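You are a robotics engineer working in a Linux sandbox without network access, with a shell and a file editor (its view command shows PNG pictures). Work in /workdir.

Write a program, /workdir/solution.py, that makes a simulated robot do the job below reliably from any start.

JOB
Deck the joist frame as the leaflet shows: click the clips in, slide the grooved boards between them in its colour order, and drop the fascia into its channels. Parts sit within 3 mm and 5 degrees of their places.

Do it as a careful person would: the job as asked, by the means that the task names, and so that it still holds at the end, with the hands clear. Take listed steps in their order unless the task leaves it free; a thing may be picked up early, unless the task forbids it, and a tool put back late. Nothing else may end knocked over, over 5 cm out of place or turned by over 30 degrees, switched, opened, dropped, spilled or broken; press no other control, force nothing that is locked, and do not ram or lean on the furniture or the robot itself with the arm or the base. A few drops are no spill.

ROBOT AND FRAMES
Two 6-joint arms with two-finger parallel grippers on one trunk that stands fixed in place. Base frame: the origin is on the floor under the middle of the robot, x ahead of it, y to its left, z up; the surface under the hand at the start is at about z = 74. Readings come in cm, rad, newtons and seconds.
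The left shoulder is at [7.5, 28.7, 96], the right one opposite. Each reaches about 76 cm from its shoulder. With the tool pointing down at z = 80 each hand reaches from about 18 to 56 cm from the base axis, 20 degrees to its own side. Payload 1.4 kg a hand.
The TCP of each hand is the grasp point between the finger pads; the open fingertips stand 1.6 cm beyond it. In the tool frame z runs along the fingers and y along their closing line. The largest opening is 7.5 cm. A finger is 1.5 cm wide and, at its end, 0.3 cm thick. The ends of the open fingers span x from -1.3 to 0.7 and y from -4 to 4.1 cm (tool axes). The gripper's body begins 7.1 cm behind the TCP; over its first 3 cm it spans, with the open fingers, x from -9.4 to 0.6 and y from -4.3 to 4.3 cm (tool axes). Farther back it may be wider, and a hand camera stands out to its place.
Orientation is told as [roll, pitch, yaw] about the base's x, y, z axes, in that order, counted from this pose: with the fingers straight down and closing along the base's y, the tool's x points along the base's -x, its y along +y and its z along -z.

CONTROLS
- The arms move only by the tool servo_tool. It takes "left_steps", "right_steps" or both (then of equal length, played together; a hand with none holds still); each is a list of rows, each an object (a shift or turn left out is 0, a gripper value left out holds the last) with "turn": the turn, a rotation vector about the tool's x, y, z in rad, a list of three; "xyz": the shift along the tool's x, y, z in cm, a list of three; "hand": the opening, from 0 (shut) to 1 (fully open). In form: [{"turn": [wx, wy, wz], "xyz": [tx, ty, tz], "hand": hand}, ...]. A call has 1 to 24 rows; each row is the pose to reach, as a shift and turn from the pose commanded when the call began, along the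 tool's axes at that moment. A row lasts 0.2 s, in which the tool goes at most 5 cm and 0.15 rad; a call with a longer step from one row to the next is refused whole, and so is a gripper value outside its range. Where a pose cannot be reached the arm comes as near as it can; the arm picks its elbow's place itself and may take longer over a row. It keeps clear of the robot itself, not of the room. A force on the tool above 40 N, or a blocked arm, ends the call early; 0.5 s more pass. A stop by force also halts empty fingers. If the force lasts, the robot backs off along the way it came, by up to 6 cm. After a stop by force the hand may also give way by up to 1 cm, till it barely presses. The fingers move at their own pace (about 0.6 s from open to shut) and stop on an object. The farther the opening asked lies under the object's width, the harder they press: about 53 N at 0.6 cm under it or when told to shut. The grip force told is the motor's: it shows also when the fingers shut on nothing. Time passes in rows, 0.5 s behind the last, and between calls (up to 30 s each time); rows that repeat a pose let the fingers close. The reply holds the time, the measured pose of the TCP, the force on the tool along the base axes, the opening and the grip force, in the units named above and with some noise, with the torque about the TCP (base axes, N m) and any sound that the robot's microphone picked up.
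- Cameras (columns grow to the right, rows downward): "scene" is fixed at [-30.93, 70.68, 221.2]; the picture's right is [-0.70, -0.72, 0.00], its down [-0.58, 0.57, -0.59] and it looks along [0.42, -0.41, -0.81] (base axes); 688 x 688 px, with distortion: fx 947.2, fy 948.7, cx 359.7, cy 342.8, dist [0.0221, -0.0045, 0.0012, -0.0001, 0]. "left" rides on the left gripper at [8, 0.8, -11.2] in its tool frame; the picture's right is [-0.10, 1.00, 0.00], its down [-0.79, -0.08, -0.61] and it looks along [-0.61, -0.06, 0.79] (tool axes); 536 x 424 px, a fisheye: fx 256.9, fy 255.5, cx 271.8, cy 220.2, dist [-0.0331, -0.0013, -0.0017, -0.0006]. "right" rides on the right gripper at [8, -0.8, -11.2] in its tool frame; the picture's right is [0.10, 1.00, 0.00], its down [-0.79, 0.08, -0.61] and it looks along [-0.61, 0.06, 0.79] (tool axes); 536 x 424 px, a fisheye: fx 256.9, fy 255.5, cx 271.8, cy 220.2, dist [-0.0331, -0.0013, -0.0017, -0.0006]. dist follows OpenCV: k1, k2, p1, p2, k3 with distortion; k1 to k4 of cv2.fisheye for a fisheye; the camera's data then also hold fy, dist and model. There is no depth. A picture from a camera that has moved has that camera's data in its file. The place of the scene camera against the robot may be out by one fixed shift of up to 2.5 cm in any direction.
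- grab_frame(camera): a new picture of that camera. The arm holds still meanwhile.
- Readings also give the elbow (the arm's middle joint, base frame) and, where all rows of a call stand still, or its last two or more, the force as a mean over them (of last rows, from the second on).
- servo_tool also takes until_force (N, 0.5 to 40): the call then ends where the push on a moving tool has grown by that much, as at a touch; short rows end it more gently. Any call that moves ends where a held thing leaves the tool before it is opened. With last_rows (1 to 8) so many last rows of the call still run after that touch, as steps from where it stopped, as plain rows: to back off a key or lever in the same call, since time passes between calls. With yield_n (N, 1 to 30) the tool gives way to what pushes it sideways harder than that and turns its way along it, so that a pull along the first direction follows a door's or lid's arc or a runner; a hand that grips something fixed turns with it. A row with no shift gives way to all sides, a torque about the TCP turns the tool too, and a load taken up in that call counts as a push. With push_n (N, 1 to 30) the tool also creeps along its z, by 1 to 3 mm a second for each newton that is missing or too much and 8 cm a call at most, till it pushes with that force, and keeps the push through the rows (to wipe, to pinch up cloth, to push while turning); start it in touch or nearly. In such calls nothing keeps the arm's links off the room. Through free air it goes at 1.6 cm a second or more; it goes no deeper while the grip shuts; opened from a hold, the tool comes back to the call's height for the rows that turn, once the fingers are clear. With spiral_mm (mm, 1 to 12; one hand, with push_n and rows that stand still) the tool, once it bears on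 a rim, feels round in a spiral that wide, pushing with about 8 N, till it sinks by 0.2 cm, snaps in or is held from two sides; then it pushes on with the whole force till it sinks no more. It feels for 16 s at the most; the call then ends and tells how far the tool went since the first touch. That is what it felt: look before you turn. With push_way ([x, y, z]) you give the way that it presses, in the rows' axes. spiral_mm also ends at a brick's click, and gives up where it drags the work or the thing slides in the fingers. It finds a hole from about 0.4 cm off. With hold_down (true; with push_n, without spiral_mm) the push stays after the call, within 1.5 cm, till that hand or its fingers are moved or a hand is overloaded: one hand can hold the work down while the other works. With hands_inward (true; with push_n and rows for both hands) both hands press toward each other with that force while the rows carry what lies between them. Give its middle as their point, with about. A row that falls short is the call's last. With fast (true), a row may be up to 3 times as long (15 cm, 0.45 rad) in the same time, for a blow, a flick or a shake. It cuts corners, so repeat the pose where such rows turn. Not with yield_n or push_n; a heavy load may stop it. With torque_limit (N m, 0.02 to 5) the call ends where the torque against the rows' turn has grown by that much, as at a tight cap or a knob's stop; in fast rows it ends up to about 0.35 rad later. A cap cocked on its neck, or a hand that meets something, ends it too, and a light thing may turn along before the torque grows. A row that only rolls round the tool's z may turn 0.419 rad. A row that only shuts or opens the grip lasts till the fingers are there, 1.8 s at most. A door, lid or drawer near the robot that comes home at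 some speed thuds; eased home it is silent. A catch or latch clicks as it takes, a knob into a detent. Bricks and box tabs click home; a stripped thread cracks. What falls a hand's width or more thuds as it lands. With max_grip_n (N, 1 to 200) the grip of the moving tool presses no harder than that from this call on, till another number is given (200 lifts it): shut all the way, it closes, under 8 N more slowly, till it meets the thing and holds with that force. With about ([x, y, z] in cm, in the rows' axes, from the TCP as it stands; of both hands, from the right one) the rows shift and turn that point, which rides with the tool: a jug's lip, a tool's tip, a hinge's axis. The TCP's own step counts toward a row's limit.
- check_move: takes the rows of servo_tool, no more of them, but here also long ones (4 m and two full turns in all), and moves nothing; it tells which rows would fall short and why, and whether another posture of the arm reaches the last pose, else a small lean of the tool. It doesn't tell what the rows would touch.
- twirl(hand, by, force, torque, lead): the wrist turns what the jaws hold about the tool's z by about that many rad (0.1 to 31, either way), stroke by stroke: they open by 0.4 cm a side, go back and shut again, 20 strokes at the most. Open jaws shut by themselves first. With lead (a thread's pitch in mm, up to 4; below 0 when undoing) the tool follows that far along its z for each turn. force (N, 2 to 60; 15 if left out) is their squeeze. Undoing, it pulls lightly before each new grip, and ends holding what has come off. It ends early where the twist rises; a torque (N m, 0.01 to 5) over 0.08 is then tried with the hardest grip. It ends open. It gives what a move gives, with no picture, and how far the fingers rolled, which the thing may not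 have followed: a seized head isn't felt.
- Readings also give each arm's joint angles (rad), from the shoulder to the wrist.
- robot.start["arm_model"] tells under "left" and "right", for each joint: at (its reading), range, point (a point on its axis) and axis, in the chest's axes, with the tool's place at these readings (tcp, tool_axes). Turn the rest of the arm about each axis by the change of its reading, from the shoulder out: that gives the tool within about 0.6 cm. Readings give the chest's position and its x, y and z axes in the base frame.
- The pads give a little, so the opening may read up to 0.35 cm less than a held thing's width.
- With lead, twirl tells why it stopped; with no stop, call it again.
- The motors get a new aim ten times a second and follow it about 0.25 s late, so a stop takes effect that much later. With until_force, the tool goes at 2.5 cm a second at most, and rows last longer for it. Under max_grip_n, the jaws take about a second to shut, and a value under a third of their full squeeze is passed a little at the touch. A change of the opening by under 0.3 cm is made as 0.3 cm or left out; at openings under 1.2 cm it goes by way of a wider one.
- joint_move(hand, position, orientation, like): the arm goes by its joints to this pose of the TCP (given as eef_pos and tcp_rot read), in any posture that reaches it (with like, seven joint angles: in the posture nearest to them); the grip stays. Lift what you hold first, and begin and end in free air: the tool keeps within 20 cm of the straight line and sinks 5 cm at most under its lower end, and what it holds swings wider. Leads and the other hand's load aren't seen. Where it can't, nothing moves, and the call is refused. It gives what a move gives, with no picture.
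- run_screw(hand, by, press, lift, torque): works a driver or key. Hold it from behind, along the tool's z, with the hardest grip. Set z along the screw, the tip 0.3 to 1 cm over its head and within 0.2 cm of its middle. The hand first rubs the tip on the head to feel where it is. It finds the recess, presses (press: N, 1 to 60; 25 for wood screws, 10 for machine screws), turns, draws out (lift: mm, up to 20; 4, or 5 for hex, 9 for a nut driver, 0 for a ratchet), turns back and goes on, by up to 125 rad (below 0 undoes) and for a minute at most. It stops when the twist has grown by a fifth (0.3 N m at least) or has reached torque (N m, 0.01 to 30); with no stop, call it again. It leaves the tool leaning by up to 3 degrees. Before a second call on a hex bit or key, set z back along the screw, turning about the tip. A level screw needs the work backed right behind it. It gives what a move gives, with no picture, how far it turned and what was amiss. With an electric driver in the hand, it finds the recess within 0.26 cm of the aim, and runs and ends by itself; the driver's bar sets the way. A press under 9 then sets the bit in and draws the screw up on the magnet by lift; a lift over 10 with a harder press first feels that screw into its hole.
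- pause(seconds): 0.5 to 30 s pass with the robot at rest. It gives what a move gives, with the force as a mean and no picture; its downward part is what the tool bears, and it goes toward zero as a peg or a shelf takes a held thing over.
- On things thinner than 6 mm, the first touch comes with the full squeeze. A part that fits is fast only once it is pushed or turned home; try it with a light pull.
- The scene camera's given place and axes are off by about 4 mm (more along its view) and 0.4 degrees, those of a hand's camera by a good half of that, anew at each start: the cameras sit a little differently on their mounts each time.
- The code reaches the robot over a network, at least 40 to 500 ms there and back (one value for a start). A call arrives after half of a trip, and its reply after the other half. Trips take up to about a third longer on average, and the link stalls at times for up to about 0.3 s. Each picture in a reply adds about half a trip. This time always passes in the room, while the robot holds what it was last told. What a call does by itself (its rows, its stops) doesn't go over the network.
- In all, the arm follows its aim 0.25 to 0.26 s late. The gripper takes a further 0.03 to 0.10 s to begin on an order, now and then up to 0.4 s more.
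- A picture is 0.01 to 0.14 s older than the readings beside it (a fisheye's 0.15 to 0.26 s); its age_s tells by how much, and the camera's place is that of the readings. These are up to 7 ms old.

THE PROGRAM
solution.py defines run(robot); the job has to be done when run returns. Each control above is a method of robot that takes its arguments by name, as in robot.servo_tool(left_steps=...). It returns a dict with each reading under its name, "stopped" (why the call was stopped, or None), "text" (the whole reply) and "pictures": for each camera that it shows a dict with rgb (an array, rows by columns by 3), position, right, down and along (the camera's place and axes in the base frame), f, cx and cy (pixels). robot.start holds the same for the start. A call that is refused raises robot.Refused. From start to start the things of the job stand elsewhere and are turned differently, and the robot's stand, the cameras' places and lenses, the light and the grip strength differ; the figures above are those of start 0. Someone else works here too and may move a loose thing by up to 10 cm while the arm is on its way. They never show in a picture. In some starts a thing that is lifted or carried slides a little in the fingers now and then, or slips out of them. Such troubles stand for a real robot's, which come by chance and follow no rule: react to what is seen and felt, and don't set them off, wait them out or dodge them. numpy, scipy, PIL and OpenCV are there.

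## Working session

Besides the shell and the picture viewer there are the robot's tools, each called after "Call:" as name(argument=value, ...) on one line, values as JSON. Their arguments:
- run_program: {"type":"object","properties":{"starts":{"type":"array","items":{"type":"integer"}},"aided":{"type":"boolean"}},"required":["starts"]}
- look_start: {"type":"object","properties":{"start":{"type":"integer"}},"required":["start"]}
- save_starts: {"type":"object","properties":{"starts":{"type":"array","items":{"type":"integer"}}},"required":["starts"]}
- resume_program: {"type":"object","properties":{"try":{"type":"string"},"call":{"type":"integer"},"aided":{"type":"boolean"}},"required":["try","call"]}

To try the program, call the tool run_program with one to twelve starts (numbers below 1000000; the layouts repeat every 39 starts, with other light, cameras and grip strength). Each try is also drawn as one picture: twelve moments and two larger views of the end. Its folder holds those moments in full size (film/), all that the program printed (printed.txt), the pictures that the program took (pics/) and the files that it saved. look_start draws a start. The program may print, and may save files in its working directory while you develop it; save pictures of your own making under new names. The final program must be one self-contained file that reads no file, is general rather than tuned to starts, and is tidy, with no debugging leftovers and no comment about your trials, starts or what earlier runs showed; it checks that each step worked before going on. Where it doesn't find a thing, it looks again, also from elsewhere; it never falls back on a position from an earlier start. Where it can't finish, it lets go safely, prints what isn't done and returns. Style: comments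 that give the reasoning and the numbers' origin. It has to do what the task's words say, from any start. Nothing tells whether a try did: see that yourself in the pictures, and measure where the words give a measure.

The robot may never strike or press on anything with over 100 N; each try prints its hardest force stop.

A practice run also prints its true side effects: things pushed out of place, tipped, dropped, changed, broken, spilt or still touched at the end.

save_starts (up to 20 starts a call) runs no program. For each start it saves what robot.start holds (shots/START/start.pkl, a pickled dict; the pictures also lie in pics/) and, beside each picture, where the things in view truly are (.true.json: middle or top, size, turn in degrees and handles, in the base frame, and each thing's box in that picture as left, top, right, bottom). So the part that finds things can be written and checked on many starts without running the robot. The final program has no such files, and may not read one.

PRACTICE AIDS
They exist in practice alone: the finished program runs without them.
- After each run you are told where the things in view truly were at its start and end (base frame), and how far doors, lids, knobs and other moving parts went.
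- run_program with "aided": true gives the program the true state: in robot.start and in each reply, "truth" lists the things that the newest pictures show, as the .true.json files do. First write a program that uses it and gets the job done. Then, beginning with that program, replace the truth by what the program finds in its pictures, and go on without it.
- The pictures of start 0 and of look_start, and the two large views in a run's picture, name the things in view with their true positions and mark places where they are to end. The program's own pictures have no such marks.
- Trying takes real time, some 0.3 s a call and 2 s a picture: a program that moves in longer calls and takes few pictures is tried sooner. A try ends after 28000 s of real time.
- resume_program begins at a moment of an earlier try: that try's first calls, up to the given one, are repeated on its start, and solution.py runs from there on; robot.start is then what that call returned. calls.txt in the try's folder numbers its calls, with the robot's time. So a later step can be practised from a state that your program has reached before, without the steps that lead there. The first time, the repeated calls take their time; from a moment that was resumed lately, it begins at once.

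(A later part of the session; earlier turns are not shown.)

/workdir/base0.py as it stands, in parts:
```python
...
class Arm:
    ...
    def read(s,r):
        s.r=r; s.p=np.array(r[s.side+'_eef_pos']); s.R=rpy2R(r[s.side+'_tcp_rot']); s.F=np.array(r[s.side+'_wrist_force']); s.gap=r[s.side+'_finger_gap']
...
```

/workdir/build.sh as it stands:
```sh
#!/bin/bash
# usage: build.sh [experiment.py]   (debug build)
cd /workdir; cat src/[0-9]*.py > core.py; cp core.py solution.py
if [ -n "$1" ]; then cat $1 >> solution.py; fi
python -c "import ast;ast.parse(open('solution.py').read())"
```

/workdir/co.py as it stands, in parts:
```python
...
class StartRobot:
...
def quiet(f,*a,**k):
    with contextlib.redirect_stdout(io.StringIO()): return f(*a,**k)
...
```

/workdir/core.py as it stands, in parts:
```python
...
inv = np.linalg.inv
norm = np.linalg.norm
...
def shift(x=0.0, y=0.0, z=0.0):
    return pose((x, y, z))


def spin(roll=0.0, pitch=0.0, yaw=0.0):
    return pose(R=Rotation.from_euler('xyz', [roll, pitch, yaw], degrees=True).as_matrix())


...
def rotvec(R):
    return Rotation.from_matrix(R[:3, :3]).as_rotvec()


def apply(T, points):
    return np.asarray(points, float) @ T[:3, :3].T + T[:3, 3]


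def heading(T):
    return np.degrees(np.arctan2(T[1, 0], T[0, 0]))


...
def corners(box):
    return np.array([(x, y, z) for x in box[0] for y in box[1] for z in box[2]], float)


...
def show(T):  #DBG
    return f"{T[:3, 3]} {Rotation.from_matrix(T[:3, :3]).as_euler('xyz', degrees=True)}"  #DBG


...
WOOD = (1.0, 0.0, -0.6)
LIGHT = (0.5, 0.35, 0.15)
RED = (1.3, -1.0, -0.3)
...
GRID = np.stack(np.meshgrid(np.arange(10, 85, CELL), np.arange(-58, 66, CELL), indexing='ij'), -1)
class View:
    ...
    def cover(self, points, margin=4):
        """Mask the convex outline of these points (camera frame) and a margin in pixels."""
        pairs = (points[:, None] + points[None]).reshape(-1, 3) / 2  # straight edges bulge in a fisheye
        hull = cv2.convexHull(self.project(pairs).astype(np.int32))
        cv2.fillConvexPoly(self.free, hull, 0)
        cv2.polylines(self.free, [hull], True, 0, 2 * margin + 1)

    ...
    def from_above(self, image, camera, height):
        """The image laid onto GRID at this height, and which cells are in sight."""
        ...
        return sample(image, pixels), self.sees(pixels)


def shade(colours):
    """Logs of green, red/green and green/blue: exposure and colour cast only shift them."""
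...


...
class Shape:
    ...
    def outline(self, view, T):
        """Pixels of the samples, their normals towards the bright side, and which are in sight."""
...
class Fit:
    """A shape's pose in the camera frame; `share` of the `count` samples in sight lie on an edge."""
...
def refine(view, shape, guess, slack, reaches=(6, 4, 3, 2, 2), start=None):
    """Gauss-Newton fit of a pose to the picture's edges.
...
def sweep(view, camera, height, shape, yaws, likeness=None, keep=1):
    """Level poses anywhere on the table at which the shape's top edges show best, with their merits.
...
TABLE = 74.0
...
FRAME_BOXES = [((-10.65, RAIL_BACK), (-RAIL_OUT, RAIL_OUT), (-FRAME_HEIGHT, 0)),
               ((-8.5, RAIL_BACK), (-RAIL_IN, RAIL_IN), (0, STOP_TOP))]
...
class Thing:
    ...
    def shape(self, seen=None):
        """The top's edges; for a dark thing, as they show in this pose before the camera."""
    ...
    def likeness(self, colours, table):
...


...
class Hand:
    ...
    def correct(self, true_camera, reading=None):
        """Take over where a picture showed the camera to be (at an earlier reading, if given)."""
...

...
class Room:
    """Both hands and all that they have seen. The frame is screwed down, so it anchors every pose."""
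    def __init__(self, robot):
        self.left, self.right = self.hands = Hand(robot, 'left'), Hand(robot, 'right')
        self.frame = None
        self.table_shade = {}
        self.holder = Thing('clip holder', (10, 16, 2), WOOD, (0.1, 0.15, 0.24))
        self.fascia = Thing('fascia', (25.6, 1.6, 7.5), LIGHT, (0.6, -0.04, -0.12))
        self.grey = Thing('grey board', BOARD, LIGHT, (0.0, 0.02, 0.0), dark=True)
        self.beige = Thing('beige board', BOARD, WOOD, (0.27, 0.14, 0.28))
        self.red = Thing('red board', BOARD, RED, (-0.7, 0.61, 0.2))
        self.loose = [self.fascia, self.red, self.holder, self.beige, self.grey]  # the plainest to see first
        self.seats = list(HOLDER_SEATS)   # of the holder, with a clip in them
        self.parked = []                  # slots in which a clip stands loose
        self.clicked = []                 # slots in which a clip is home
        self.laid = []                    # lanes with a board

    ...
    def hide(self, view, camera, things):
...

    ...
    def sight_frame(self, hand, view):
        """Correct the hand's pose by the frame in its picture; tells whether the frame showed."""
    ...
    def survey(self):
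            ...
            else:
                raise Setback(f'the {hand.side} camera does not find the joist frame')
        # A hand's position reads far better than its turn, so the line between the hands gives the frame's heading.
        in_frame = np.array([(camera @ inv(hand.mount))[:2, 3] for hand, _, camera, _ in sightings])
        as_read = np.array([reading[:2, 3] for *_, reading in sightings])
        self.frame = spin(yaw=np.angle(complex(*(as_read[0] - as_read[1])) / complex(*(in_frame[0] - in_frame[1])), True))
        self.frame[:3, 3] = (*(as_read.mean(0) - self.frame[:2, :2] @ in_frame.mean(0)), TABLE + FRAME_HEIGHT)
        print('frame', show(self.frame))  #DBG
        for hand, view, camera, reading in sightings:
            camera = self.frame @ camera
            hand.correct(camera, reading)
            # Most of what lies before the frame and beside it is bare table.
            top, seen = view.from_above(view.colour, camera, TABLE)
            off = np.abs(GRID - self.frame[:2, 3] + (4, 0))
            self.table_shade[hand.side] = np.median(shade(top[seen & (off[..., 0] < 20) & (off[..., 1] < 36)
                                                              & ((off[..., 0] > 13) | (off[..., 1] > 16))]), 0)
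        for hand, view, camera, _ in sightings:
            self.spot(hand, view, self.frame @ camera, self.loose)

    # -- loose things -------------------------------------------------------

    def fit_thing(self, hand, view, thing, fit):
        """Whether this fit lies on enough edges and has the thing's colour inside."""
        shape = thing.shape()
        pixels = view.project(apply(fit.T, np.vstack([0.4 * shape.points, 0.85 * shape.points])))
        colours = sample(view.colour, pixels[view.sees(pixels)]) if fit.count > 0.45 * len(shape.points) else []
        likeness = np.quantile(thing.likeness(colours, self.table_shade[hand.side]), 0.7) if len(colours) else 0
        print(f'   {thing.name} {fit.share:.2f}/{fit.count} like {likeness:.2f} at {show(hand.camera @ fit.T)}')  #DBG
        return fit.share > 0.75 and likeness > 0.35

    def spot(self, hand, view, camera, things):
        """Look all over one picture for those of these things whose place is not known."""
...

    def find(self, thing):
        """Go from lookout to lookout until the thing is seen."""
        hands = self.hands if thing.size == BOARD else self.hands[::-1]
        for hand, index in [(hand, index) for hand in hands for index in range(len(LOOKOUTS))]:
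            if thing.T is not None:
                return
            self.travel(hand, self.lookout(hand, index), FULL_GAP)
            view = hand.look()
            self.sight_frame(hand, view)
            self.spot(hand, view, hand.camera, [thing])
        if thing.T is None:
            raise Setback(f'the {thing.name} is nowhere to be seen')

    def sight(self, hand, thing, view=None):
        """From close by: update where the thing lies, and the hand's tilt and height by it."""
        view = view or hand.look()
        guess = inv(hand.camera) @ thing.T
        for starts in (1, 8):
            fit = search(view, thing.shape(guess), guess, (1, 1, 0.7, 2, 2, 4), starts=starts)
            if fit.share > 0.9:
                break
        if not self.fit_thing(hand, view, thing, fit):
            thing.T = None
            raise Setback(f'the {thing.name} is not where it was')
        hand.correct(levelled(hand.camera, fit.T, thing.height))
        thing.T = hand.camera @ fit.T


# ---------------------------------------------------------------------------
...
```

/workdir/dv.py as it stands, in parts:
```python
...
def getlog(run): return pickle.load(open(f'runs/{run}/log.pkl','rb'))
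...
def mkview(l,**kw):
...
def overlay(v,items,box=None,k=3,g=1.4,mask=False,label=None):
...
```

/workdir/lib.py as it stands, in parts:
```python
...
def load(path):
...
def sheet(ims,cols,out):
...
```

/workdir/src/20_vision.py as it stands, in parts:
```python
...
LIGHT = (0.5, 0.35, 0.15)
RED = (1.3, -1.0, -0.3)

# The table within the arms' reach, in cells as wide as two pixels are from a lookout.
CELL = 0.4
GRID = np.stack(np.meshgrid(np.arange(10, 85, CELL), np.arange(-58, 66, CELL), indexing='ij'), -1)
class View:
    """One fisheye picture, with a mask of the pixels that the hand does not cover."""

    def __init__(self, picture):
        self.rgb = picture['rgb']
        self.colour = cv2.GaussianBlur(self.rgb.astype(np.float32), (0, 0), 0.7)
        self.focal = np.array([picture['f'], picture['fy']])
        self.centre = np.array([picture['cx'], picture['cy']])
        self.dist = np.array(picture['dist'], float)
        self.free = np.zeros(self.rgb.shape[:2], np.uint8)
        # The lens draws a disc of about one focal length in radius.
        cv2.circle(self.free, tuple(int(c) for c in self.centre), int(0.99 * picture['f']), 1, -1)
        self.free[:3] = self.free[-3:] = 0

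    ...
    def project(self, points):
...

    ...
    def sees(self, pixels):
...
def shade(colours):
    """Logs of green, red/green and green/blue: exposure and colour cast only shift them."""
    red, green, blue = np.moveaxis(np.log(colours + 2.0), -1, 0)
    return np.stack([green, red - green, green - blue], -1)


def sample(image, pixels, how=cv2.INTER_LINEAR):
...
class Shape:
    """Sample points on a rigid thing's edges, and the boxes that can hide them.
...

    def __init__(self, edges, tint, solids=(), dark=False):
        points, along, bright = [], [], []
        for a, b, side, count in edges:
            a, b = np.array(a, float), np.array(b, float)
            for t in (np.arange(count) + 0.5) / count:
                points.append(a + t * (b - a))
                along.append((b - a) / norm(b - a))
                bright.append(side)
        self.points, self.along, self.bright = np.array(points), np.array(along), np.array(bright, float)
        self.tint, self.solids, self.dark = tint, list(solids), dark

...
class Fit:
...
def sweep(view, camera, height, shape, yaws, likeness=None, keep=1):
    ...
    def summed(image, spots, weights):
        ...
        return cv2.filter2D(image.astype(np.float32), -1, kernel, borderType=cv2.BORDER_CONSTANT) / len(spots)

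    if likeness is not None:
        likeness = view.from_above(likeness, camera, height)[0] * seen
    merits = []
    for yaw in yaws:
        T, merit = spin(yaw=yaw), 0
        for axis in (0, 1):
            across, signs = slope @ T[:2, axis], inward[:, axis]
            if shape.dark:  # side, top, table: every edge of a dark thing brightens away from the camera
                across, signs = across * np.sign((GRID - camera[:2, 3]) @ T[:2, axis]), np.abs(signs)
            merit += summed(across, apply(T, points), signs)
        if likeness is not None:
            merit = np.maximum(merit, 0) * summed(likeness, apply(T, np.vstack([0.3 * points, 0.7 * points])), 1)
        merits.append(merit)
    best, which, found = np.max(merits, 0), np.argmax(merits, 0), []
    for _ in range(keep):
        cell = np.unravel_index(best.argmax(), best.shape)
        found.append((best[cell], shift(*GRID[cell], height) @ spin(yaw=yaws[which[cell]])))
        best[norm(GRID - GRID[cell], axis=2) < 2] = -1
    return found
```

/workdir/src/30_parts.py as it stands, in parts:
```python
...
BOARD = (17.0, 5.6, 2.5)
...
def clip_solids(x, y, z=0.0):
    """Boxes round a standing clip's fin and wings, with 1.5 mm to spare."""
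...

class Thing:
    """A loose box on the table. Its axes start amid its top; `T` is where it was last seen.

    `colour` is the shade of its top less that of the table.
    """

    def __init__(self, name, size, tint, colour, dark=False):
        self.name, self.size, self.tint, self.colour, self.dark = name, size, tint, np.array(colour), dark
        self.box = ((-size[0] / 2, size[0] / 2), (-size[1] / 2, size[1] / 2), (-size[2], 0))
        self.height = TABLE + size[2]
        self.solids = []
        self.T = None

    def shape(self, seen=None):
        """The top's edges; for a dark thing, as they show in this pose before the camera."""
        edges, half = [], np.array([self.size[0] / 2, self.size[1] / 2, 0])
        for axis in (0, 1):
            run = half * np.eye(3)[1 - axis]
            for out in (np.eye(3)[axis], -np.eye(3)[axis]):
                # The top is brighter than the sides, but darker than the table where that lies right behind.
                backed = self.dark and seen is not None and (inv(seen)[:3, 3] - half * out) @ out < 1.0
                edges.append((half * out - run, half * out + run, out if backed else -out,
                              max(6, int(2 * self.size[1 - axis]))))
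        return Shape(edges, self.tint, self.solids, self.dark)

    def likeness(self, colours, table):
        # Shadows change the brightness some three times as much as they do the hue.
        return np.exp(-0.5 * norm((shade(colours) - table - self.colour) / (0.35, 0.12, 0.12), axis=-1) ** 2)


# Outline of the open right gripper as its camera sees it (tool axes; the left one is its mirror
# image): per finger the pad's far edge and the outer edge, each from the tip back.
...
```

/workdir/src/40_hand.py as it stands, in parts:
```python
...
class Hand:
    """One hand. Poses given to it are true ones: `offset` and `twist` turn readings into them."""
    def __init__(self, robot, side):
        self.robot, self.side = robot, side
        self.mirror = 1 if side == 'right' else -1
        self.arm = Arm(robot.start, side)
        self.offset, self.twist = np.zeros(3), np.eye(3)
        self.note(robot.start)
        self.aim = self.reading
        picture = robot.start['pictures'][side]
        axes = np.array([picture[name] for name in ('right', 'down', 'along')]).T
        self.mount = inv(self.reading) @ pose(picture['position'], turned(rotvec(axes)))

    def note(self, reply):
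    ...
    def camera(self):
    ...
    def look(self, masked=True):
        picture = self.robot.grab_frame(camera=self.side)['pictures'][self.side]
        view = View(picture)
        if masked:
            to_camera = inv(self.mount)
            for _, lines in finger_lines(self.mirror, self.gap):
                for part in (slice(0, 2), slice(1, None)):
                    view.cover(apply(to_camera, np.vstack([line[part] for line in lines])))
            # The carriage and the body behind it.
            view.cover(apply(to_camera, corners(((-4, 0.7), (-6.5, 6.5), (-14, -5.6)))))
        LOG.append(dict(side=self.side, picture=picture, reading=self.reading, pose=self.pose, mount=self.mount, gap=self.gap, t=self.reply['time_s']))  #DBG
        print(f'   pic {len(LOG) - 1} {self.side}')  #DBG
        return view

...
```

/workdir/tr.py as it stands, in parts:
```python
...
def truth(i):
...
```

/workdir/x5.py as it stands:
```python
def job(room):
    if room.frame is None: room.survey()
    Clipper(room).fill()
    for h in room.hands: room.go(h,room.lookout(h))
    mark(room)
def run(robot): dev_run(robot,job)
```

View /workdir/v/a.png

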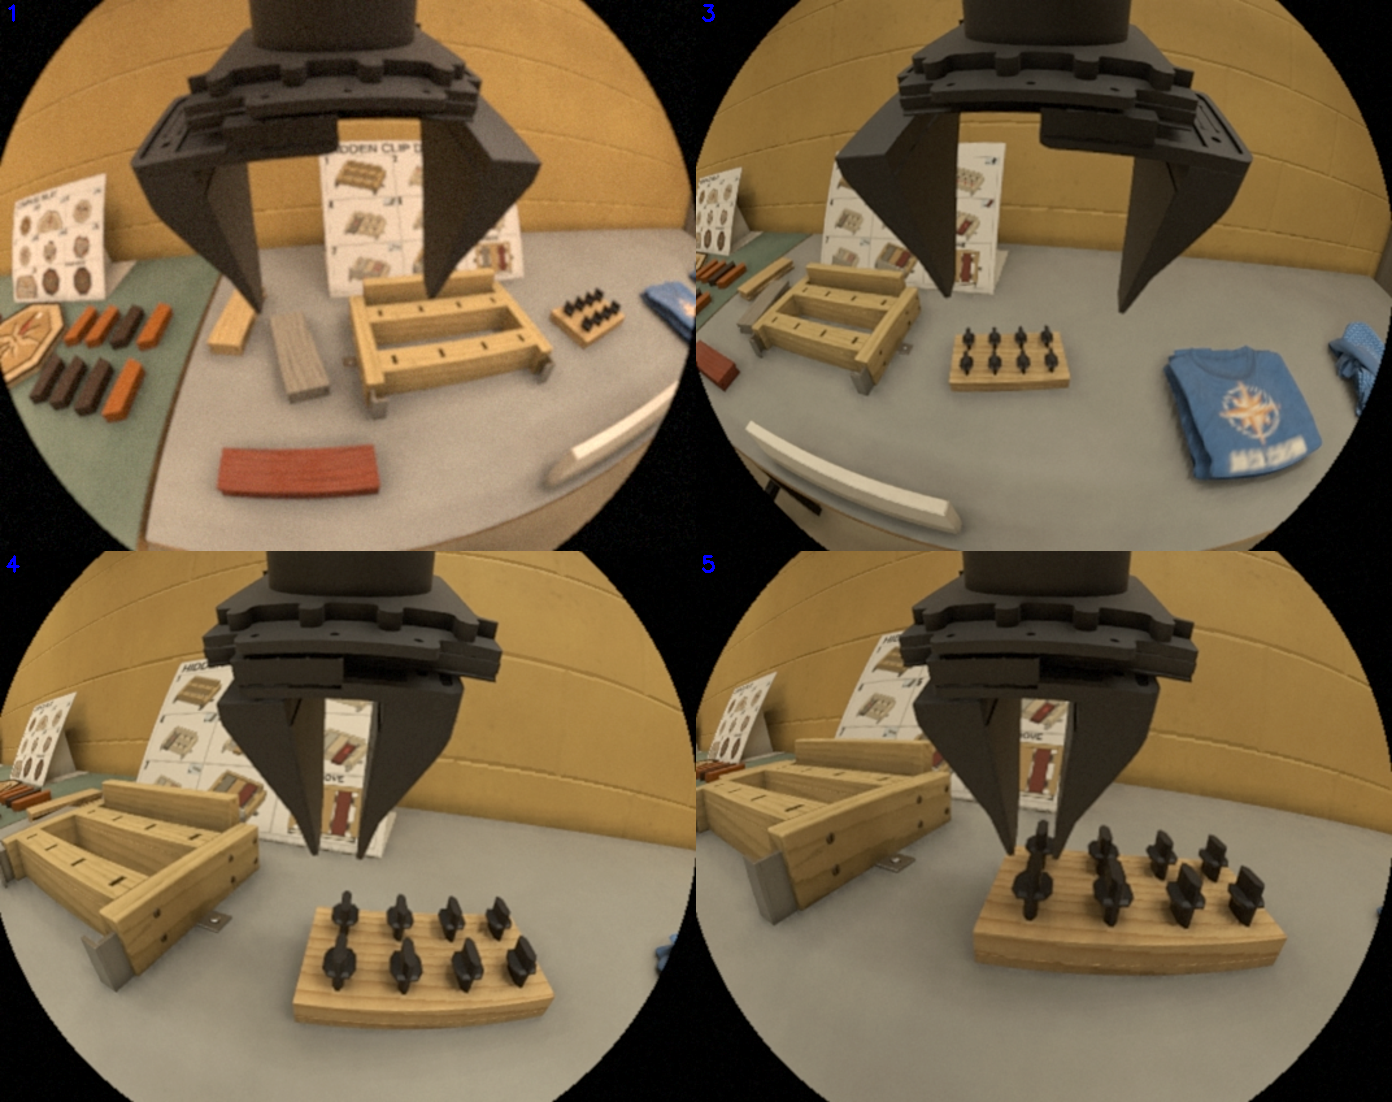

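```bash
cd /workdir; ./build.sh; cat > g1.py <<'E'
from dv import *
import core
class RB: pass
def mkroom(i):
    rb=RB(); rb.start=pickle.load(open(f'shots/{i}/start.pkl','rb')); return Room(rb)
L=getlog('009_start4'); room=mkroom(4); room.frame=shift(53.29,9.88,79); h=room.left; l=L[1]; h.mount=l['mount']; h.reading=l['reading']; v=mkview(l); print(room.sight_frame(h,v)); cam=h.camera
top,seen=v.from_above(v.colour,cam,TABLE); off=np.abs(GRID-room.frame[:2,3]+(4,0))
tab=np.median(shade(top[seen&(off[...,0]<20)&(off[...,1]<36)&((off[...,0]>13)|(off[...,1]>16))]),0); print(tab)
for box in FRAME_BOXES: v.cover(apply(inv(cam)@room.frame,corners(box)),1)
th=room.grey; like=th.likeness(v.colour,tab).astype(np.float32)
for m,T in sweep(v,cam,76.5,th.shape(),np.arange(-90,90,4),like,8):
    f=refine(v,th.shape(inv(cam)@T),inv(cam)@T,(1,1,.5,1,1,4),(5,4,3,2,2)); print(round(m,2),show(T),f.share,f.count)
TT=inv(cam)@shift(55.1,32.5,76.5)@spin(yaw=12); f=refine(v,th.shape(TT),TT,(1,1,.5,1,1,4),(5,4,3,2,2)); print(f.share,f.count,show(cam@f.T))
a=v.from_above(v.rgb,cam,76.5); b=v.from_above(like,cam,76.5)[0]*a[1]
sheet([cv2.resize(np.ascontiguousarray(x[::-1,::-1]),None,fx=2,fy=2) for x in (a[0],np.dstack([b*255]*3).astype(np.uint8))]+[overlay(v,[(th.shape(TT),f.T)],(250,60,400,200),4)],3,'v/a.png')
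E
python g1.py
```

```text
   frame 0.97/313 offset [-0.01 -0.21  0.19] twist [-1.19 -2.13 -0.78]
True
[4.97 0.17 0.22]
0.29 [27.2 10.4 76.5] [  0.   0. -90.] 0.43333333333333335 90
0.29 [27.6 13.2 76.5] [ 0.  0. 86.] 0.38372093023255816 86
0.28 [ 60.4 -21.2  76.5] [  0.   0. -74.] 0.18888888888888888 90
0.27 [29.6 32.4 76.5] [ 0.  0. 86.] 0.3888888888888889 90
0.26 [30.8 -4.4 76.5] [  0.   0. -82.] 0.2625 80
0.26 [31.2 -7.2 76.5] [  0.   0. -82.] 0.3472222222222222 72
0.26 [ 74.8 -18.   76.5] [  0.   0. -30.] 0.3333333333333333 90
0.26 [ 61.2 -23.2  76.5] [  0.   0. -78.] 0.2 90
0.23255813953488372 86 [54.8  33.59 76.49] [ 0.02 -0.01 12.38]
```

View /workdir/v/a.png

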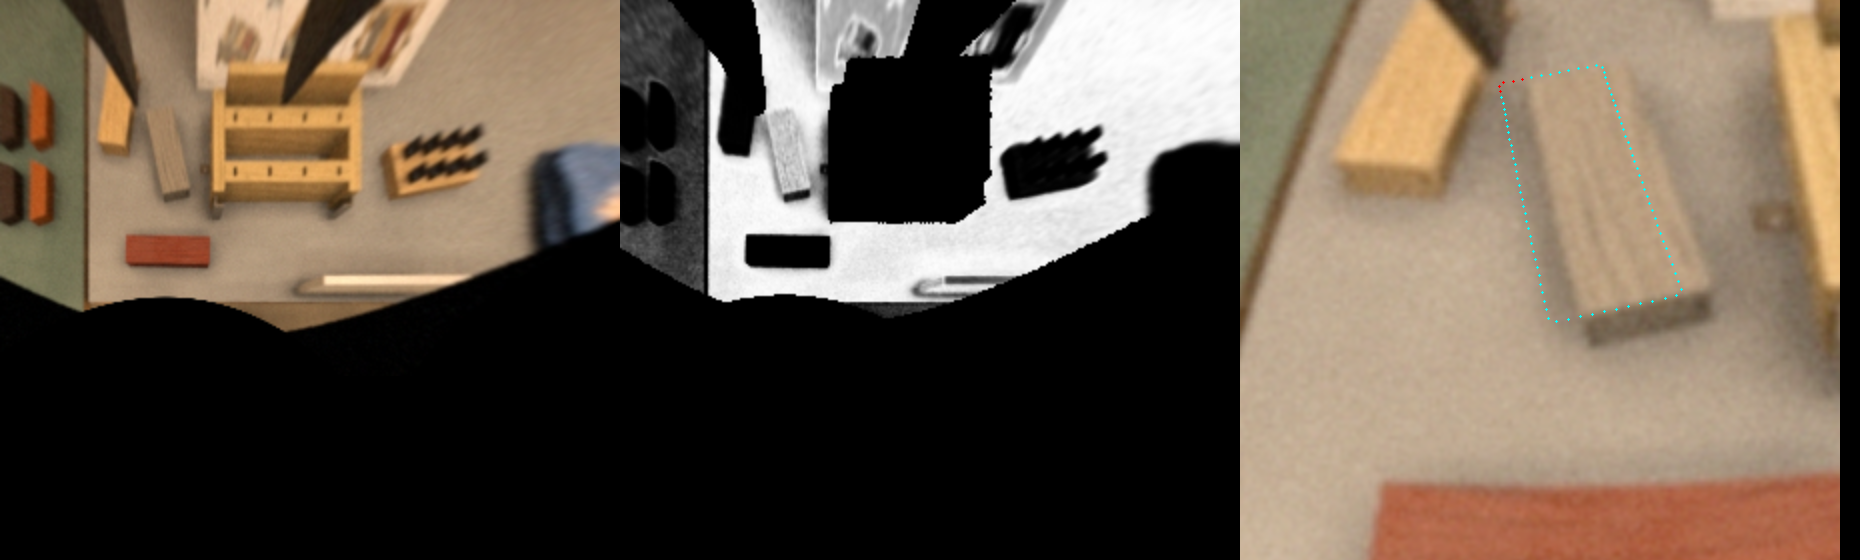

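```bash
cd /workdir; cat > g2.py <<'E'
from co import *
out=pickle.load(open('co2.pkl','rb')); ims=[]
for i in (3,5,6,9,14,20,22,23,26,29,30,31,34,37):
    rb=StartRobot(i); h=Hand(rb,'left'); v=quiet(h.look); cam,F=out[i,'left']
    t=[t for t in truth(i) if t['name'].startswith('grey')][0]; TT=inv(cam)@shift(*t['centre'][:2],76.5)@spin(yaw=t['yaw']+90)
    g=np.stack(np.meshgrid(np.arange(13,-13,-.08),np.arange(7,-7,-.08),[0],indexing='ij'),-1)[:,:,0]
    im=sample(v.colour,v.project(apply(TT,g))); m=np.median(im[150:200,70:110],(0,1)); im=np.clip(128+(im/m-1)*400,0,255).astype(np.uint8); ims.append(im)
sheet(ims,7,'v/a.png')
E
python g2.py
```

```text
(no output)
```

View /workdir/v/a.png

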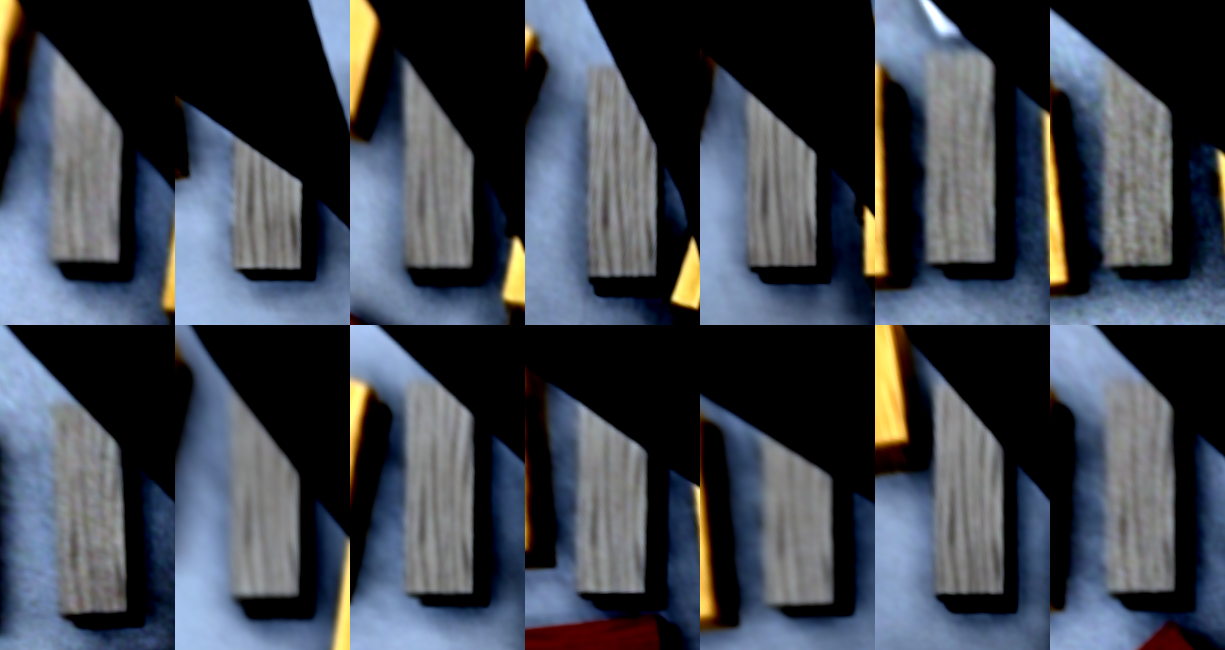

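```bash
cd /workdir; cat > g3.py <<'E'
from dv import *
L=getlog('009_start4'); ims=[]
pics=[L[k]['picture'] for k in (1,3,5)]+[pickle.load(open(f'shots/{i}/start.pkl','rb'))['pictures']['left'] for i in (22,9,3)]
for p in pics:
    c=cv2.GaussianBlur(p['rgb'].astype(np.float32),(0,0),1.5); r=np.log((c[...,0]+2)/(c[...,2]+2)); ok=c.mean(2)>70
    hist,e=np.histogram(r[ok&(np.arange(424)[:,None]<230)],np.arange(-.3,1,.02)); m=e[hist.argmax()]+.01; print(m)
    ims.append(cv2.applyColorMap(np.clip(128+(r-m)*600,0,255).astype(np.uint8),cv2.COLORMAP_JET)[::-1,::-1,::-1].copy())
sheet(ims,3,'v/a.png')
E
python g3.py
```

```text
0.3700000000000006
0.2700000000000005
0.2700000000000005
0.23000000000000048
0.23000000000000048
0.11000000000000036
```

View /workdir/v/a.png

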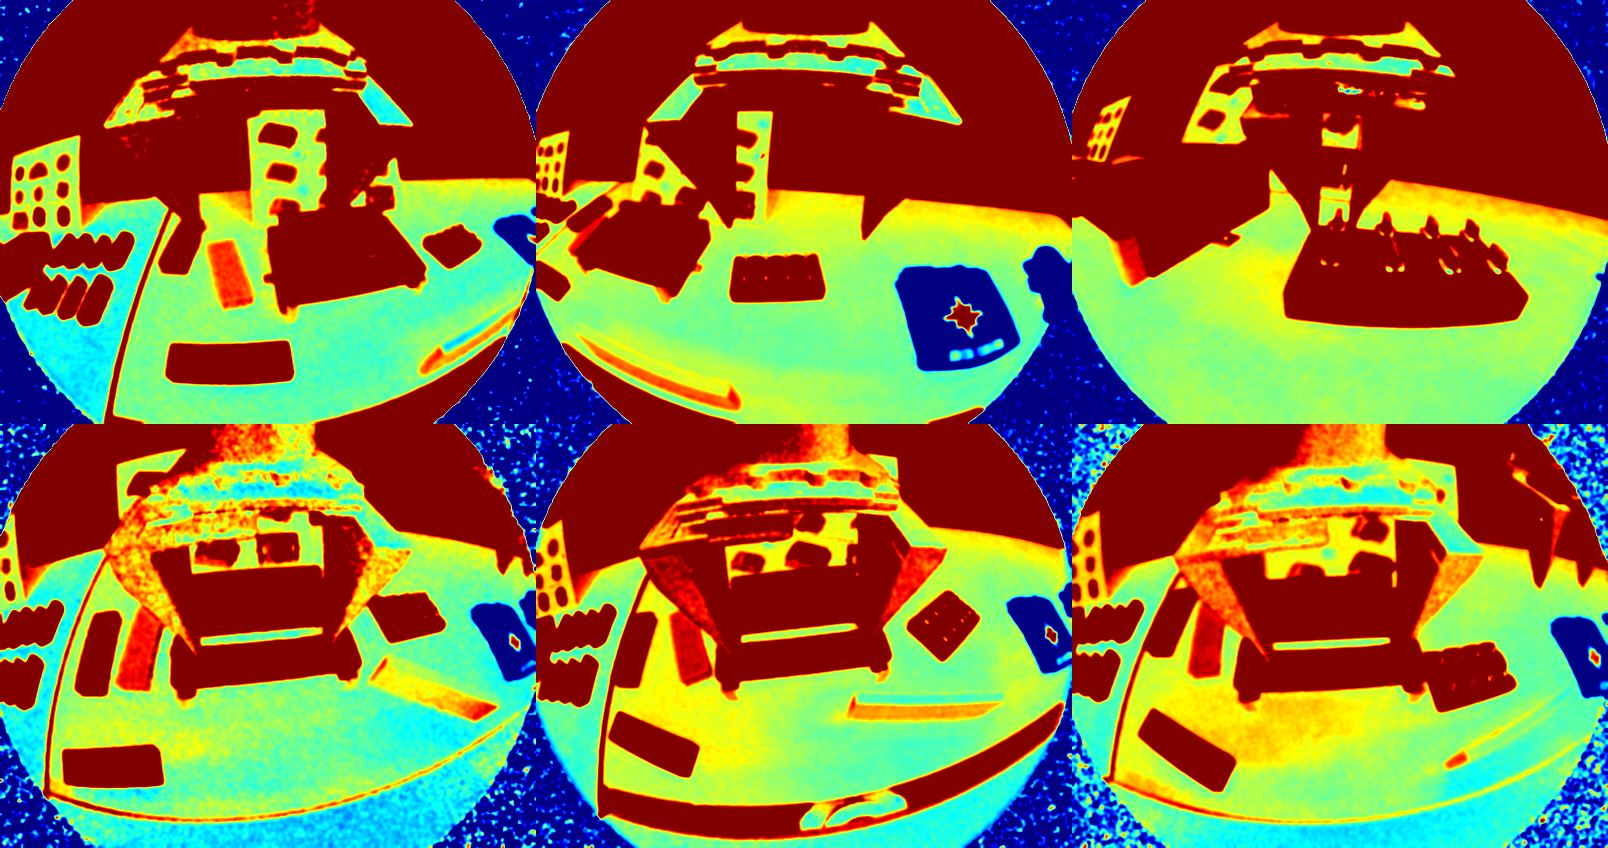

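```bash
cd /workdir; python - <<'E'
s=open('src/20_vision.py').read()
s=s.replace('''RED = (1.3, -1.0, -0.3)
''','''RED = (1.3, -1.0, -0.3)
WARM = (1.5, 0.0, -1.2)  # the grey board is as bright as the table, but a sixth richer in red against blue
MID = 128.0              # pictures are scaled so that the table has this value in all three colours
''')
s=s.replace('''    def __init__(self, picture):
        self.rgb = picture['rgb']
        self.colour = cv2.GaussianBlur(self.rgb.astype(np.float32), (0, 0), 0.7)''','''    def __init__(self, picture, table_colour):
        self.rgb = picture['rgb']
        self.colour = cv2.GaussianBlur(self.rgb * np.float32(MID / table_colour), (0, 0), 0.7)''')
s=s.replace('''"""Logs of green, red/green and green/blue: exposure and colour cast only shift them."""
    red, green, blue = np.moveaxis(np.log(colours + 2.0), -1, 0)''','''"""Logs of green, red/green and green/blue, all 0 for the table."""
    red, green, blue = np.moveaxis(np.log(np.maximum(colours, 2) / MID), -1, 0)''')
s=s.replace('''            across, signs = slope @ T[:2, axis], inward[:, axis]
            if shape.dark:  # side, top, table: every edge of a dark thing brightens away from the camera
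                across, signs = across * np.sign((GRID - camera[:2, 3]) @ T[:2, axis]), np.abs(signs)
            merit += summed(across, apply(T, points), signs)
''','''            merit += summed(slope @ T[:2, axis], apply(T, points), inward[:, axis])
''')
s=s.replace(", solids=(), dark=False):",", solids=()):").replace("self.tint, self.solids, self.dark = tint, list(solids), dark","self.tint, self.solids = tint, list(solids)")
open('src/20_vision.py','w').write(s)
s=open('src/30_parts.py').read()
a=s.index('class Thing'); b=s.index('# Outline of the open right')
s=s[:a]+'''class Thing:
    """A loose box on the table. Its axes start amid its top; `T` is where it was last seen.

    `colour` is the shade of its top, and `spread` how far its hue may stray from that.
    """

    def __init__(self, name, size, tint, colour, spread=0.12):
        self.name, self.size, self.tint, self.colour, self.spread = name, size, tint, np.array(colour), spread
        self.box = ((-size[0] / 2, size[0] / 2), (-size[1] / 2, size[1] / 2), (-size[2], 0))
        self.height = TABLE + size[2]
        self.solids = []
        self.T = None

    def shape(self):
        edges, half = [], np.array([self.size[0] / 2, self.size[1] / 2, 0])
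        for axis in (0, 1):
            run = half * np.eye(3)[1 - axis]
            for out in (np.eye(3)[axis], -np.eye(3)[axis]):
                edges.append((half * out - run, half * out + run, -out, max(6, int(3 * self.size[1 - axis]))))
        return Shape(edges, self.tint, self.solids)

    def likeness(self, colours):
        # The arms' shadows can halve the brightness, but leave the hue alone.
        return np.exp(-0.5 * norm((shade(colours) - self.colour) / (0.6, self.spread, self.spread), axis=-1) ** 2)


'''+s[b:]
open('src/30_parts.py','w').write(s)
s=open('src/40_hand.py').read()
s=s.replace("view = View(picture)","view = View(picture, self.table_colour)").replace('''        self.note(robot.start)
''','''        self.table_colour = np.full(3, MID)
        self.note(robot.start)
''').replace("gap=self.gap, t=","white=self.table_colour, gap=self.gap, t=")
open('src/40_hand.py','w').write(s)
s=open('dv.py').read()
s=s.replace("h.mount=l['mount'];","h.mount=l['mount']; h.table_colour=l.get('white',np.full(3,128.));")
open('dv.py','w').write(s)
E
./build.sh
cat > co4.py <<'E'
from co import *
import core
out=pickle.load(open('co2.pkl','rb')); C={}; W={}
for i in range(39):
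    if (i,'left') not in out: continue
    rb=StartRobot(i)
    for side in ('left','right'):
        h=Hand(rb,side); v=quiet(h.look); cam,F=out[i,side]
        top,seen=v.from_above(v.colour,cam,74); off=np.abs(core.GRID-F[:2,3]+(2,0))
        cells=top[seen&(off[...,0]<20)&(off[...,1]<36)&((off[...,0]>13)|(off[...,1]>16))]
        sh=shade(cells); m=np.median(sh,0)
        for r in (.2,.1,.06): near=norm(sh[:,1:]-m[1:],axis=1)<r; m=np.median(sh[near],0)
        h.table_colour=W[i,side]=np.median(cells[near],0); v=quiet(h.look)
        for name in ('grey','beige','red','white','clip holder'):
            t=[t for t in truth(i) if t['name'].startswith(name)]
            if not t or (side=='left')!=(name in('grey','beige','red')): continue
            t=t[0]; T=inv(cam)@shift(*t['centre'][:2],t['foot_top_z'][1])@spin(yaw=t['yaw'])
            g=np.stack(np.meshgrid(np.linspace(-.3,.3,5)*t['size'][0],np.linspace(-.3,.3,9)*t['size'][1],[0]),-1).reshape(-1,3)
            px=v.project(apply(T,g)); ok=v.sees(px); c=sample(v.colour,px[ok])
            if ok.sum()>10: C.setdefault(name,[]).append(shade(np.median(c[c[:,0]>=np.median(c[:,0])] if name[0]=='c' else c,0)))
for k,c in C.items(): print(k,len(c),np.median(c,0),np.min(c,0),np.max(c,0))
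print(np.array(list(W.values()))[::6].round()); pickle.dump(W,open('white.pkl','wb'))
E
python co4.py
```

```text
beige 26 [0.15 0.18 0.37] [0.07 0.17 0.34] [0.21 0.2  0.39]
red 32 [-0.82  0.65  0.28] [-0.97  0.61  0.23] [-0.72  0.69  0.33]
white 32 [ 0.54 -0.   -0.  ] [ 0.3  -0.14 -0.31] [0.63 0.03 0.02]
clip holder 25 [-0.04  0.19  0.33] [-0.23  0.03  0.03] [0.05 0.21 0.37]
grey 15 [-0.06  0.06  0.09] [-0.12  0.05  0.07] [-0.02  0.07  0.1 ]
[[143. 142. 130.]
 [121. 118. 105.]
 [153. 150. 141.]
 [127. 124. 117.]
 [151. 148. 133.]
 [142. 130. 115.]
 [131. 119. 108.]
 [136. 123. 106.]
 [120. 110.  99.]
 [149. 136. 119.]
 [136. 128. 114.]]
```

```bash
cd /workdir; python - <<'E'
s=open('src/50_room.py').read()
a=s.index("        self.table_shade = {}"); b=s.index("        self.loose = ")
s=s[:a]+'''        self.holder = Thing('clip holder', (10, 16, 2), WOOD, (-0.05, 0.19, 0.33))
        self.fascia = Thing('fascia', (25.6, 1.6, 7.5), LIGHT, (0.55, 0.0, 0.0))
        self.grey = Thing('grey board', BOARD, WARM, (-0.05, 0.06, 0.09), spread=0.05)
        self.beige = Thing('beige board', BOARD, WOOD, (0.15, 0.18, 0.37))
        self.red = Thing('red board', BOARD, RED, (-0.8, 0.65, 0.28), spread=0.18)
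'''+s[b:]
a=s.index("        for hand, view, camera, reading in sightings:"); b=s.index("    # -- loose things")
s=s[:a]+'''        for hand, view, camera, reading in sightings:
            camera = self.frame @ camera
            hand.correct(camera, reading)
            # The commonest hue before the frame and beside it is the bare table's.
            top, seen = view.from_above(view.colour, camera, TABLE)
            off = np.abs(GRID - self.frame[:2, 3] + (4, 0))
            cells = top[seen & (off[..., 0] < 20) & (off[..., 1] < 36) & ((off[..., 0] > 13) | (off[..., 1] > 16))]
            hues = shade(cells)[:, 1:]
            alike = max((norm(hues - hue, axis=1) < 0.06 for hue in hues[::50]), key=np.sum)
            hand.table_colour = np.median(cells[alike], 0)
            view.colour *= MID / hand.table_colour
            print('table', hand.table_colour, alike.mean())  #DBG
        # The boards lie to the left of the frame, holder and fascia to its right.
        for hand, view, camera, _ in sightings[::-1]:
            self.spot(view, self.frame @ camera, [t for t in self.loose if (t.size == BOARD) == (hand is self.left)])

'''+s[b:]
a=s.index("    def fit_thing"); b=s.index("    def find(")
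s=s[:a]+'''    def spot(self, view, camera, things):
        """Look all over one picture for these things."""
        for box in FRAME_BOXES:
            view.cover(apply(inv(camera) @ self.frame, corners(box)), 0)
        self.hide(view, camera, self.loose)
        self.holder.solids = [box for seat in self.seats for box in clip_solids(*seat)]
        for thing in things:
            shape, likeness = thing.shape(), thing.likeness(view.colour).astype(np.float32)
            fits = [refine(view, shape, inv(camera) @ T, (1, 1, 0.5, 1, 1, 4), (5, 4, 3, 2, 2))
                    for _, T in sweep(view, camera, thing.height, shape, np.arange(-90, 90, 4), likeness, 4)]
            fits = [fit for fit in fits if thing.shows(view, fit, 0.6)]
            if fits:
                T = camera @ max(fits, key=Fit.hits).T
                thing.T = shift(*T[:2, 3], thing.height) @ spin(yaw=heading(T))
                self.hide(view, camera, [thing])
                print('spotted', thing.name, show(T))  #DBG

'''+s[b:]
s=s.replace("self.spot(hand, view, hand.camera, [thing])","self.spot(view, hand.camera, [thing])")
s=s.replace("thing.shape(guess), guess","thing.shape(), guess").replace("if not self.fit_thing(hand, view, thing, fit):","if not thing.shows(view, fit, 0.35):")
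s=s.replace('''        thing.T = hand.camera @ fit.T
''','''        thing.T = hand.camera @ fit.T
        print('   at', show(thing.T), 'twist', np.degrees(rotvec(hand.twist)))  #DBG
''')
open('src/50_room.py','w').write(s)
s=open('src/30_parts.py').read()
s=s.replace('''

# Outline of the open right''','''
    def shows(self, view, fit, least):
        """Whether a fit has at least this part of the outline in sight, on edges and round the right colour."""
        points = self.shape().points
        pixels = view.project(apply(fit.T, np.vstack([0.4 * points, 0.85 * points])))
        pixels = pixels[view.sees(pixels)]
        likeness = np.quantile(self.likeness(sample(view.colour, pixels)), 0.7) if len(pixels) else 0
        print(f'   {self.name} {fit.share:.2f}/{fit.count} like {likeness:.2f}')  #DBG
        return fit.count > least * len(points) and fit.share > 0.75 and likeness > 0.3


# Outline of the open right''').replace('axis=-1) ** 2)\n\n\n    def shows','axis=-1) ** 2)\n\n    def shows')
open('src/30_parts.py','w').write(s)
E
./build.sh
cat > co3.py <<'E'
from co import *
import core
out=pickle.load(open('co2.pkl','rb')); W=pickle.load(open('white.pkl','rb'))
for i in range(39):
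    if (i,'left') not in out: continue
    rb=StartRobot(i); s=f'{i:2d}'; room=Room(rb); room.frame=out[i,'left'][1]; V={}
    for h in room.hands[::-1]:
        quiet(h.calibrate); h.table_colour=W[i,h.side]; v=quiet(h.look); V[h.side]=quiet(h.look)
        quiet(room.spot,v,out[i,h.side][0],[t for t in room.loose if (t.size==BOARD)==(h is room.left)])
    for th in room.loose:
        side='left' if th.size[0]==17 else 'right'; cam=out[i,side][0]
        t=[t for t in truth(i) if th.name.split()[-1 if th.name[0]=='c' else 0] in t['name'] and 'fold' not in t['name']]
        if not t: s+=' |'+' '*20; continue
        t=t[0]; TT=shift(*t['centre'][:2],th.height)@spin(yaw=t['yaw']+(0 if th.name=='fascia' else 90))
        vis=th.shape().outline(V[side],inv(cam)@TT)[2].mean()
        s+=f' |{th.name[:2]} v{vis:.1f} '+(f'e{norm((e:=inv(TT)@th.T)[:2,3]):4.1f} {(heading(e)+90)%180-90:3.0f}' if th.T is not None else '   --    ')
    print(s)
E
python co3.py; ./build.sh x5.py
```

```text
 0 |fa v1.0 e 0.5  -2 |re v0.9 e 1.0  -2 |cl v0.6    --     |be v0.5    --     |gr v0.0    --    
 1 |fa v1.0 e 0.1  -1 |re v1.0 e 1.2  -2 |cl v0.2 e56.4  90 |be v0.0    --     |gr v0.2    --    
 2 |fa v1.0 e 0.5   1 |re v1.0 e 0.5   1 |cl v0.5    --     |be v0.6 e 2.3   1 |gr v0.3    --    
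 3 |fa v1.0 e 1.0  -2 |re v1.0 e 1.1  -1 |cl v0.9 e 0.8  -1 |be v0.9 e 0.6  -1 |gr v0.7 e 0.4  -1
 5 |fa v1.0 e 0.2  -0 |re v1.0 e 0.5   0 |cl v0.9 e 0.4  -0 |be v0.5    --     |gr v0.5    --    
 6 |fa v1.0 e 0.6   0 |re v1.0 e 0.2   0 |cl v0.3 e62.2  71 |be v0.5    --     |gr v0.6    --    
 7 |fa v1.0 e 0.2  -1 |re v1.0 e 1.4  -2 |cl v0.4    --     |be v0.8 e 1.0  -0 |gr v0.0    --    
 8 |fa v1.0 e 1.1  -0 |re v1.0 e 0.7   1 |cl v0.2    --     |be v0.7 e 1.4   0 |gr v0.0    --    
 9 |fa v1.0 e 0.4  -0 |re v1.0 e 0.9   1 |cl v0.5    --     |be v1.0 e 1.4   1 |gr v0.7 e 1.2   0
13 |fa v1.0 e 0.0   1 |re v1.0 e 0.2   1 |cl v0.9 e 0.2   0 |be v0.1    --     |gr v0.2    --    
14 |fa v0.8    --     |re v1.0 e 0.5   1 |cl v0.7    --     |be v0.4    --     |gr v0.6    --    
15 |fa v1.0 e 0.1   0 |re v1.0 e 0.2   1 |cl v0.9 e 0.1   0 |be v0.8 e 0.7   1 |gr v0.3    --    
16 |fa v1.0 e 0.1  -1 |re v1.0 e 1.0  -3 |cl v0.7    --     |be v0.5 e59.9 -55 |gr v0.0    --    
17 |fa v1.0 e 0.9  -1 |re v1.0 e 1.1  -0 |cl v0.6    --     |be v0.3    --     |gr v0.0    --    
18 |fa v1.0 e 0.3   1 |re v1.0 e 1.2   0 |                     |be v0.2    --     |gr v0.0    --    
20 |fa v1.0 e 0.4  -0 |re v1.0 e 0.3  -2 |cl v1.0 e 0.3  -1 |be v1.0 e 0.4   0 |gr v0.9 e 0.2   1
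21 |fa v0.9    --     |re v1.0 e 0.7   1 |cl v0.3    --     |be v0.3    --     |gr v0.1    --    
22 |fa v1.0 e 0.1   0 |re v1.0 e 0.3  -0 |cl v0.7 e 0.2  -1 |be v1.0 e 0.3  -0 |gr v0.7 e 0.3  -0
23 |fa v1.0 e 0.8   1 |re v1.0 e 2.1   2 |cl v0.9 e 0.4   2 |be v1.0 e 2.4   4 |gr v0.7 e 1.6   3
24 |fa v1.0 e 0.2  -0 |re v1.0 e 0.5  -1 |cl v0.9 e 0.3  -1 |be v0.4    --     |gr v0.2    --    
25 |fa v1.0 e 0.3  -0 |re v0.9 e 0.8   0 |cl v0.2    --     |be v0.6 e 1.5   0 |gr v0.0    --    
26 |fa v0.9 e 0.6  -1 |re v1.0 e 0.7  -0 |cl v0.8 e 0.2  -0 |be v1.0 e 1.2   1 |gr v0.6 e 0.5   1
27 |fa v0.9 e 0.5  -2 |re v1.0 e 0.9  -1 |cl v0.8 e 0.8  -1 |be v0.4    --     |gr v0.1    --    
28 |fa v0.8 e 0.3  -0 |re v1.0 e 0.9   1 |cl v0.1 e62.9 -69 |be v0.5    --     |gr v0.3    --    
29 |fa v1.0 e 0.1   0 |re v1.0 e 0.3  -0 |cl v0.8 e 0.1  -1 |be v1.0 e 0.3   0 |gr v0.8 e 0.2  -0
30 |fa v1.0 e 0.5  -0 |re v1.0 e 0.2  -0 |cl v0.8 e 0.5  -0 |be v0.9 e 0.3   0 |gr v0.7 e 0.4  -1
31 |fa v0.8 e 1.0   0 |re v1.0 e 3.8  -1 |cl v0.4    --     |be v1.0 e 1.9   2 |gr v0.6    --    
32 |fa v1.0 e 0.1   0 |re v1.0 e 1.4   2 |cl v0.3 e63.1  62 |be v0.0    --     |gr v0.0    --    
34 |fa v1.0 e 1.0  -0 |re v1.0 e 0.5  -0 |cl v0.5    --     |be v0.7 e 0.6  -0 |gr v0.7    --    
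35 |fa v1.0 e 0.1  -0 |re v1.0 e 0.2  -0 |cl v0.9 e 0.1   0 |be v0.5    --     |gr v0.4    --    
36 |fa v1.0 e 0.2  -0 |re v1.0 e 0.5  -0 |cl v0.9 e 0.3  -1 |be v0.5    --     |gr v0.4    --    
37 |fa v1.0 e 1.0  -0 |re v1.0 e 0.3   1 |cl v0.5    --     |be v1.0 e 0.8   1 |gr v0.9 e 0.5   1
```

Call:
run_program(starts=[4], aided=true)

```text
start 4: the program ran to its end; ended at 157 s after 97 calls; force stops 0; side effects: none; picture: runs/010_start4/film.png
truly, at the start (base frame, cm): grey grooved board middle [55.1, 32.5, 75.2], turned -78.0 degrees; beige grooved board middle [64.8, 42.7, 75.2], turned -98.0 degrees; red grooved board middle [35.0, 32.4, 75.2], turned -1.0 degrees; white fascia board middle [27.4, -7.6, 77.7], turned -90.0 degrees; black deck clip middle [49.3, -16.4, 76.6], turned -79.0 degrees; black deck clip middle [50.1, -20.2, 76.6], turned -79.0 degrees; black deck clip middle [50.8, -23.9, 76.6], turned -79.0 degrees; black deck clip middle [51.6, -27.6, 76.6], turned -79.0 degrees; black deck clip middle [54.2, -15.5, 76.6], turned -79.0 degrees; black deck clip middle [55.0, -19.2, 76.6], turned -79.0 degrees; black deck clip middle [55.7, -22.9, 76.6], turned -79.0 degrees; black deck clip middle [56.5, -26.6, 76.6], turned -79.0 degrees; folded blue t-shirt middle [44.7, -55.2, 77.1], turned -89.0 degrees; folded blue t-shirt middle [45.0, -54.8, 75.0], turned -91.0 degrees
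truly, at the end (base frame, cm): grey grooved board middle [55.1, 32.5, 75.2], turned -78.0 degrees; beige grooved board middle [64.8, 42.7, 75.2], turned -98.0 degrees; red grooved board middle [35.0, 32.4, 75.2], turned -1.0 degrees; white fascia board middle [27.4, -7.6, 77.7], turned -90.0 degrees; black deck clip middle [58.2, 19.6, 79.6], turned -89.0 degrees; black deck clip middle [58.2, 0.4, 79.8], turned -90.0 degrees; black deck clip middle [50.3, -24.1, 76.6], turned -76.0 degrees; black deck clip middle [51.2, -27.8, 76.6], turned -76.0 degrees; black deck clip middle [53.3, -15.6, 76.6], turned -76.0 degrees; black deck clip middle [54.3, -19.2, 76.6], turned -76.0 degrees; black deck clip middle [55.2, -22.9, 76.6], turned -76.0 degrees; black deck clip middle [56.1, -26.6, 76.6], turned -76.0 degrees; clip holder middle [52.3, -21.7, 75.0], turned -76.0 degrees; deck leaflet middle [80.0, 5.6, 87.3], turned -89.0 degrees; orange border piece middle [47.2, 58.9, 75.1], turned -1.0 degrees
self.take(source, hand, lean), target, target == slot)
                   ~~~~~~~~~^^^^^^^^^^^^^^^^^^^^
  File "solution.py", line 929, in take
    room.travel(hand, clip_grasp(place(), lean, 7 if kind == 'seat' else 4), CLIP_GAP)
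    ~~~~~~~~~~~^^^^^^^^^^^^^^^^^^^^^^^^^^^^^^^^^^^^^^^^^^^^^^^^^^^^^^^^^^^^^^^^^^^^^^^
  File "solution.py", line 697, in travel
    self.go(other, self.lookout(other))
    ~~~~~~~^^^^^^^^^^^^^^^^^^^^^^^^^^^^
  File "solution.py", line 707, in go
    raise Setback(f'the {hand.side} arm was stopped on its way')
<run_path>.Setback: the right arm was stopped on its way

 30 pics 203s
```

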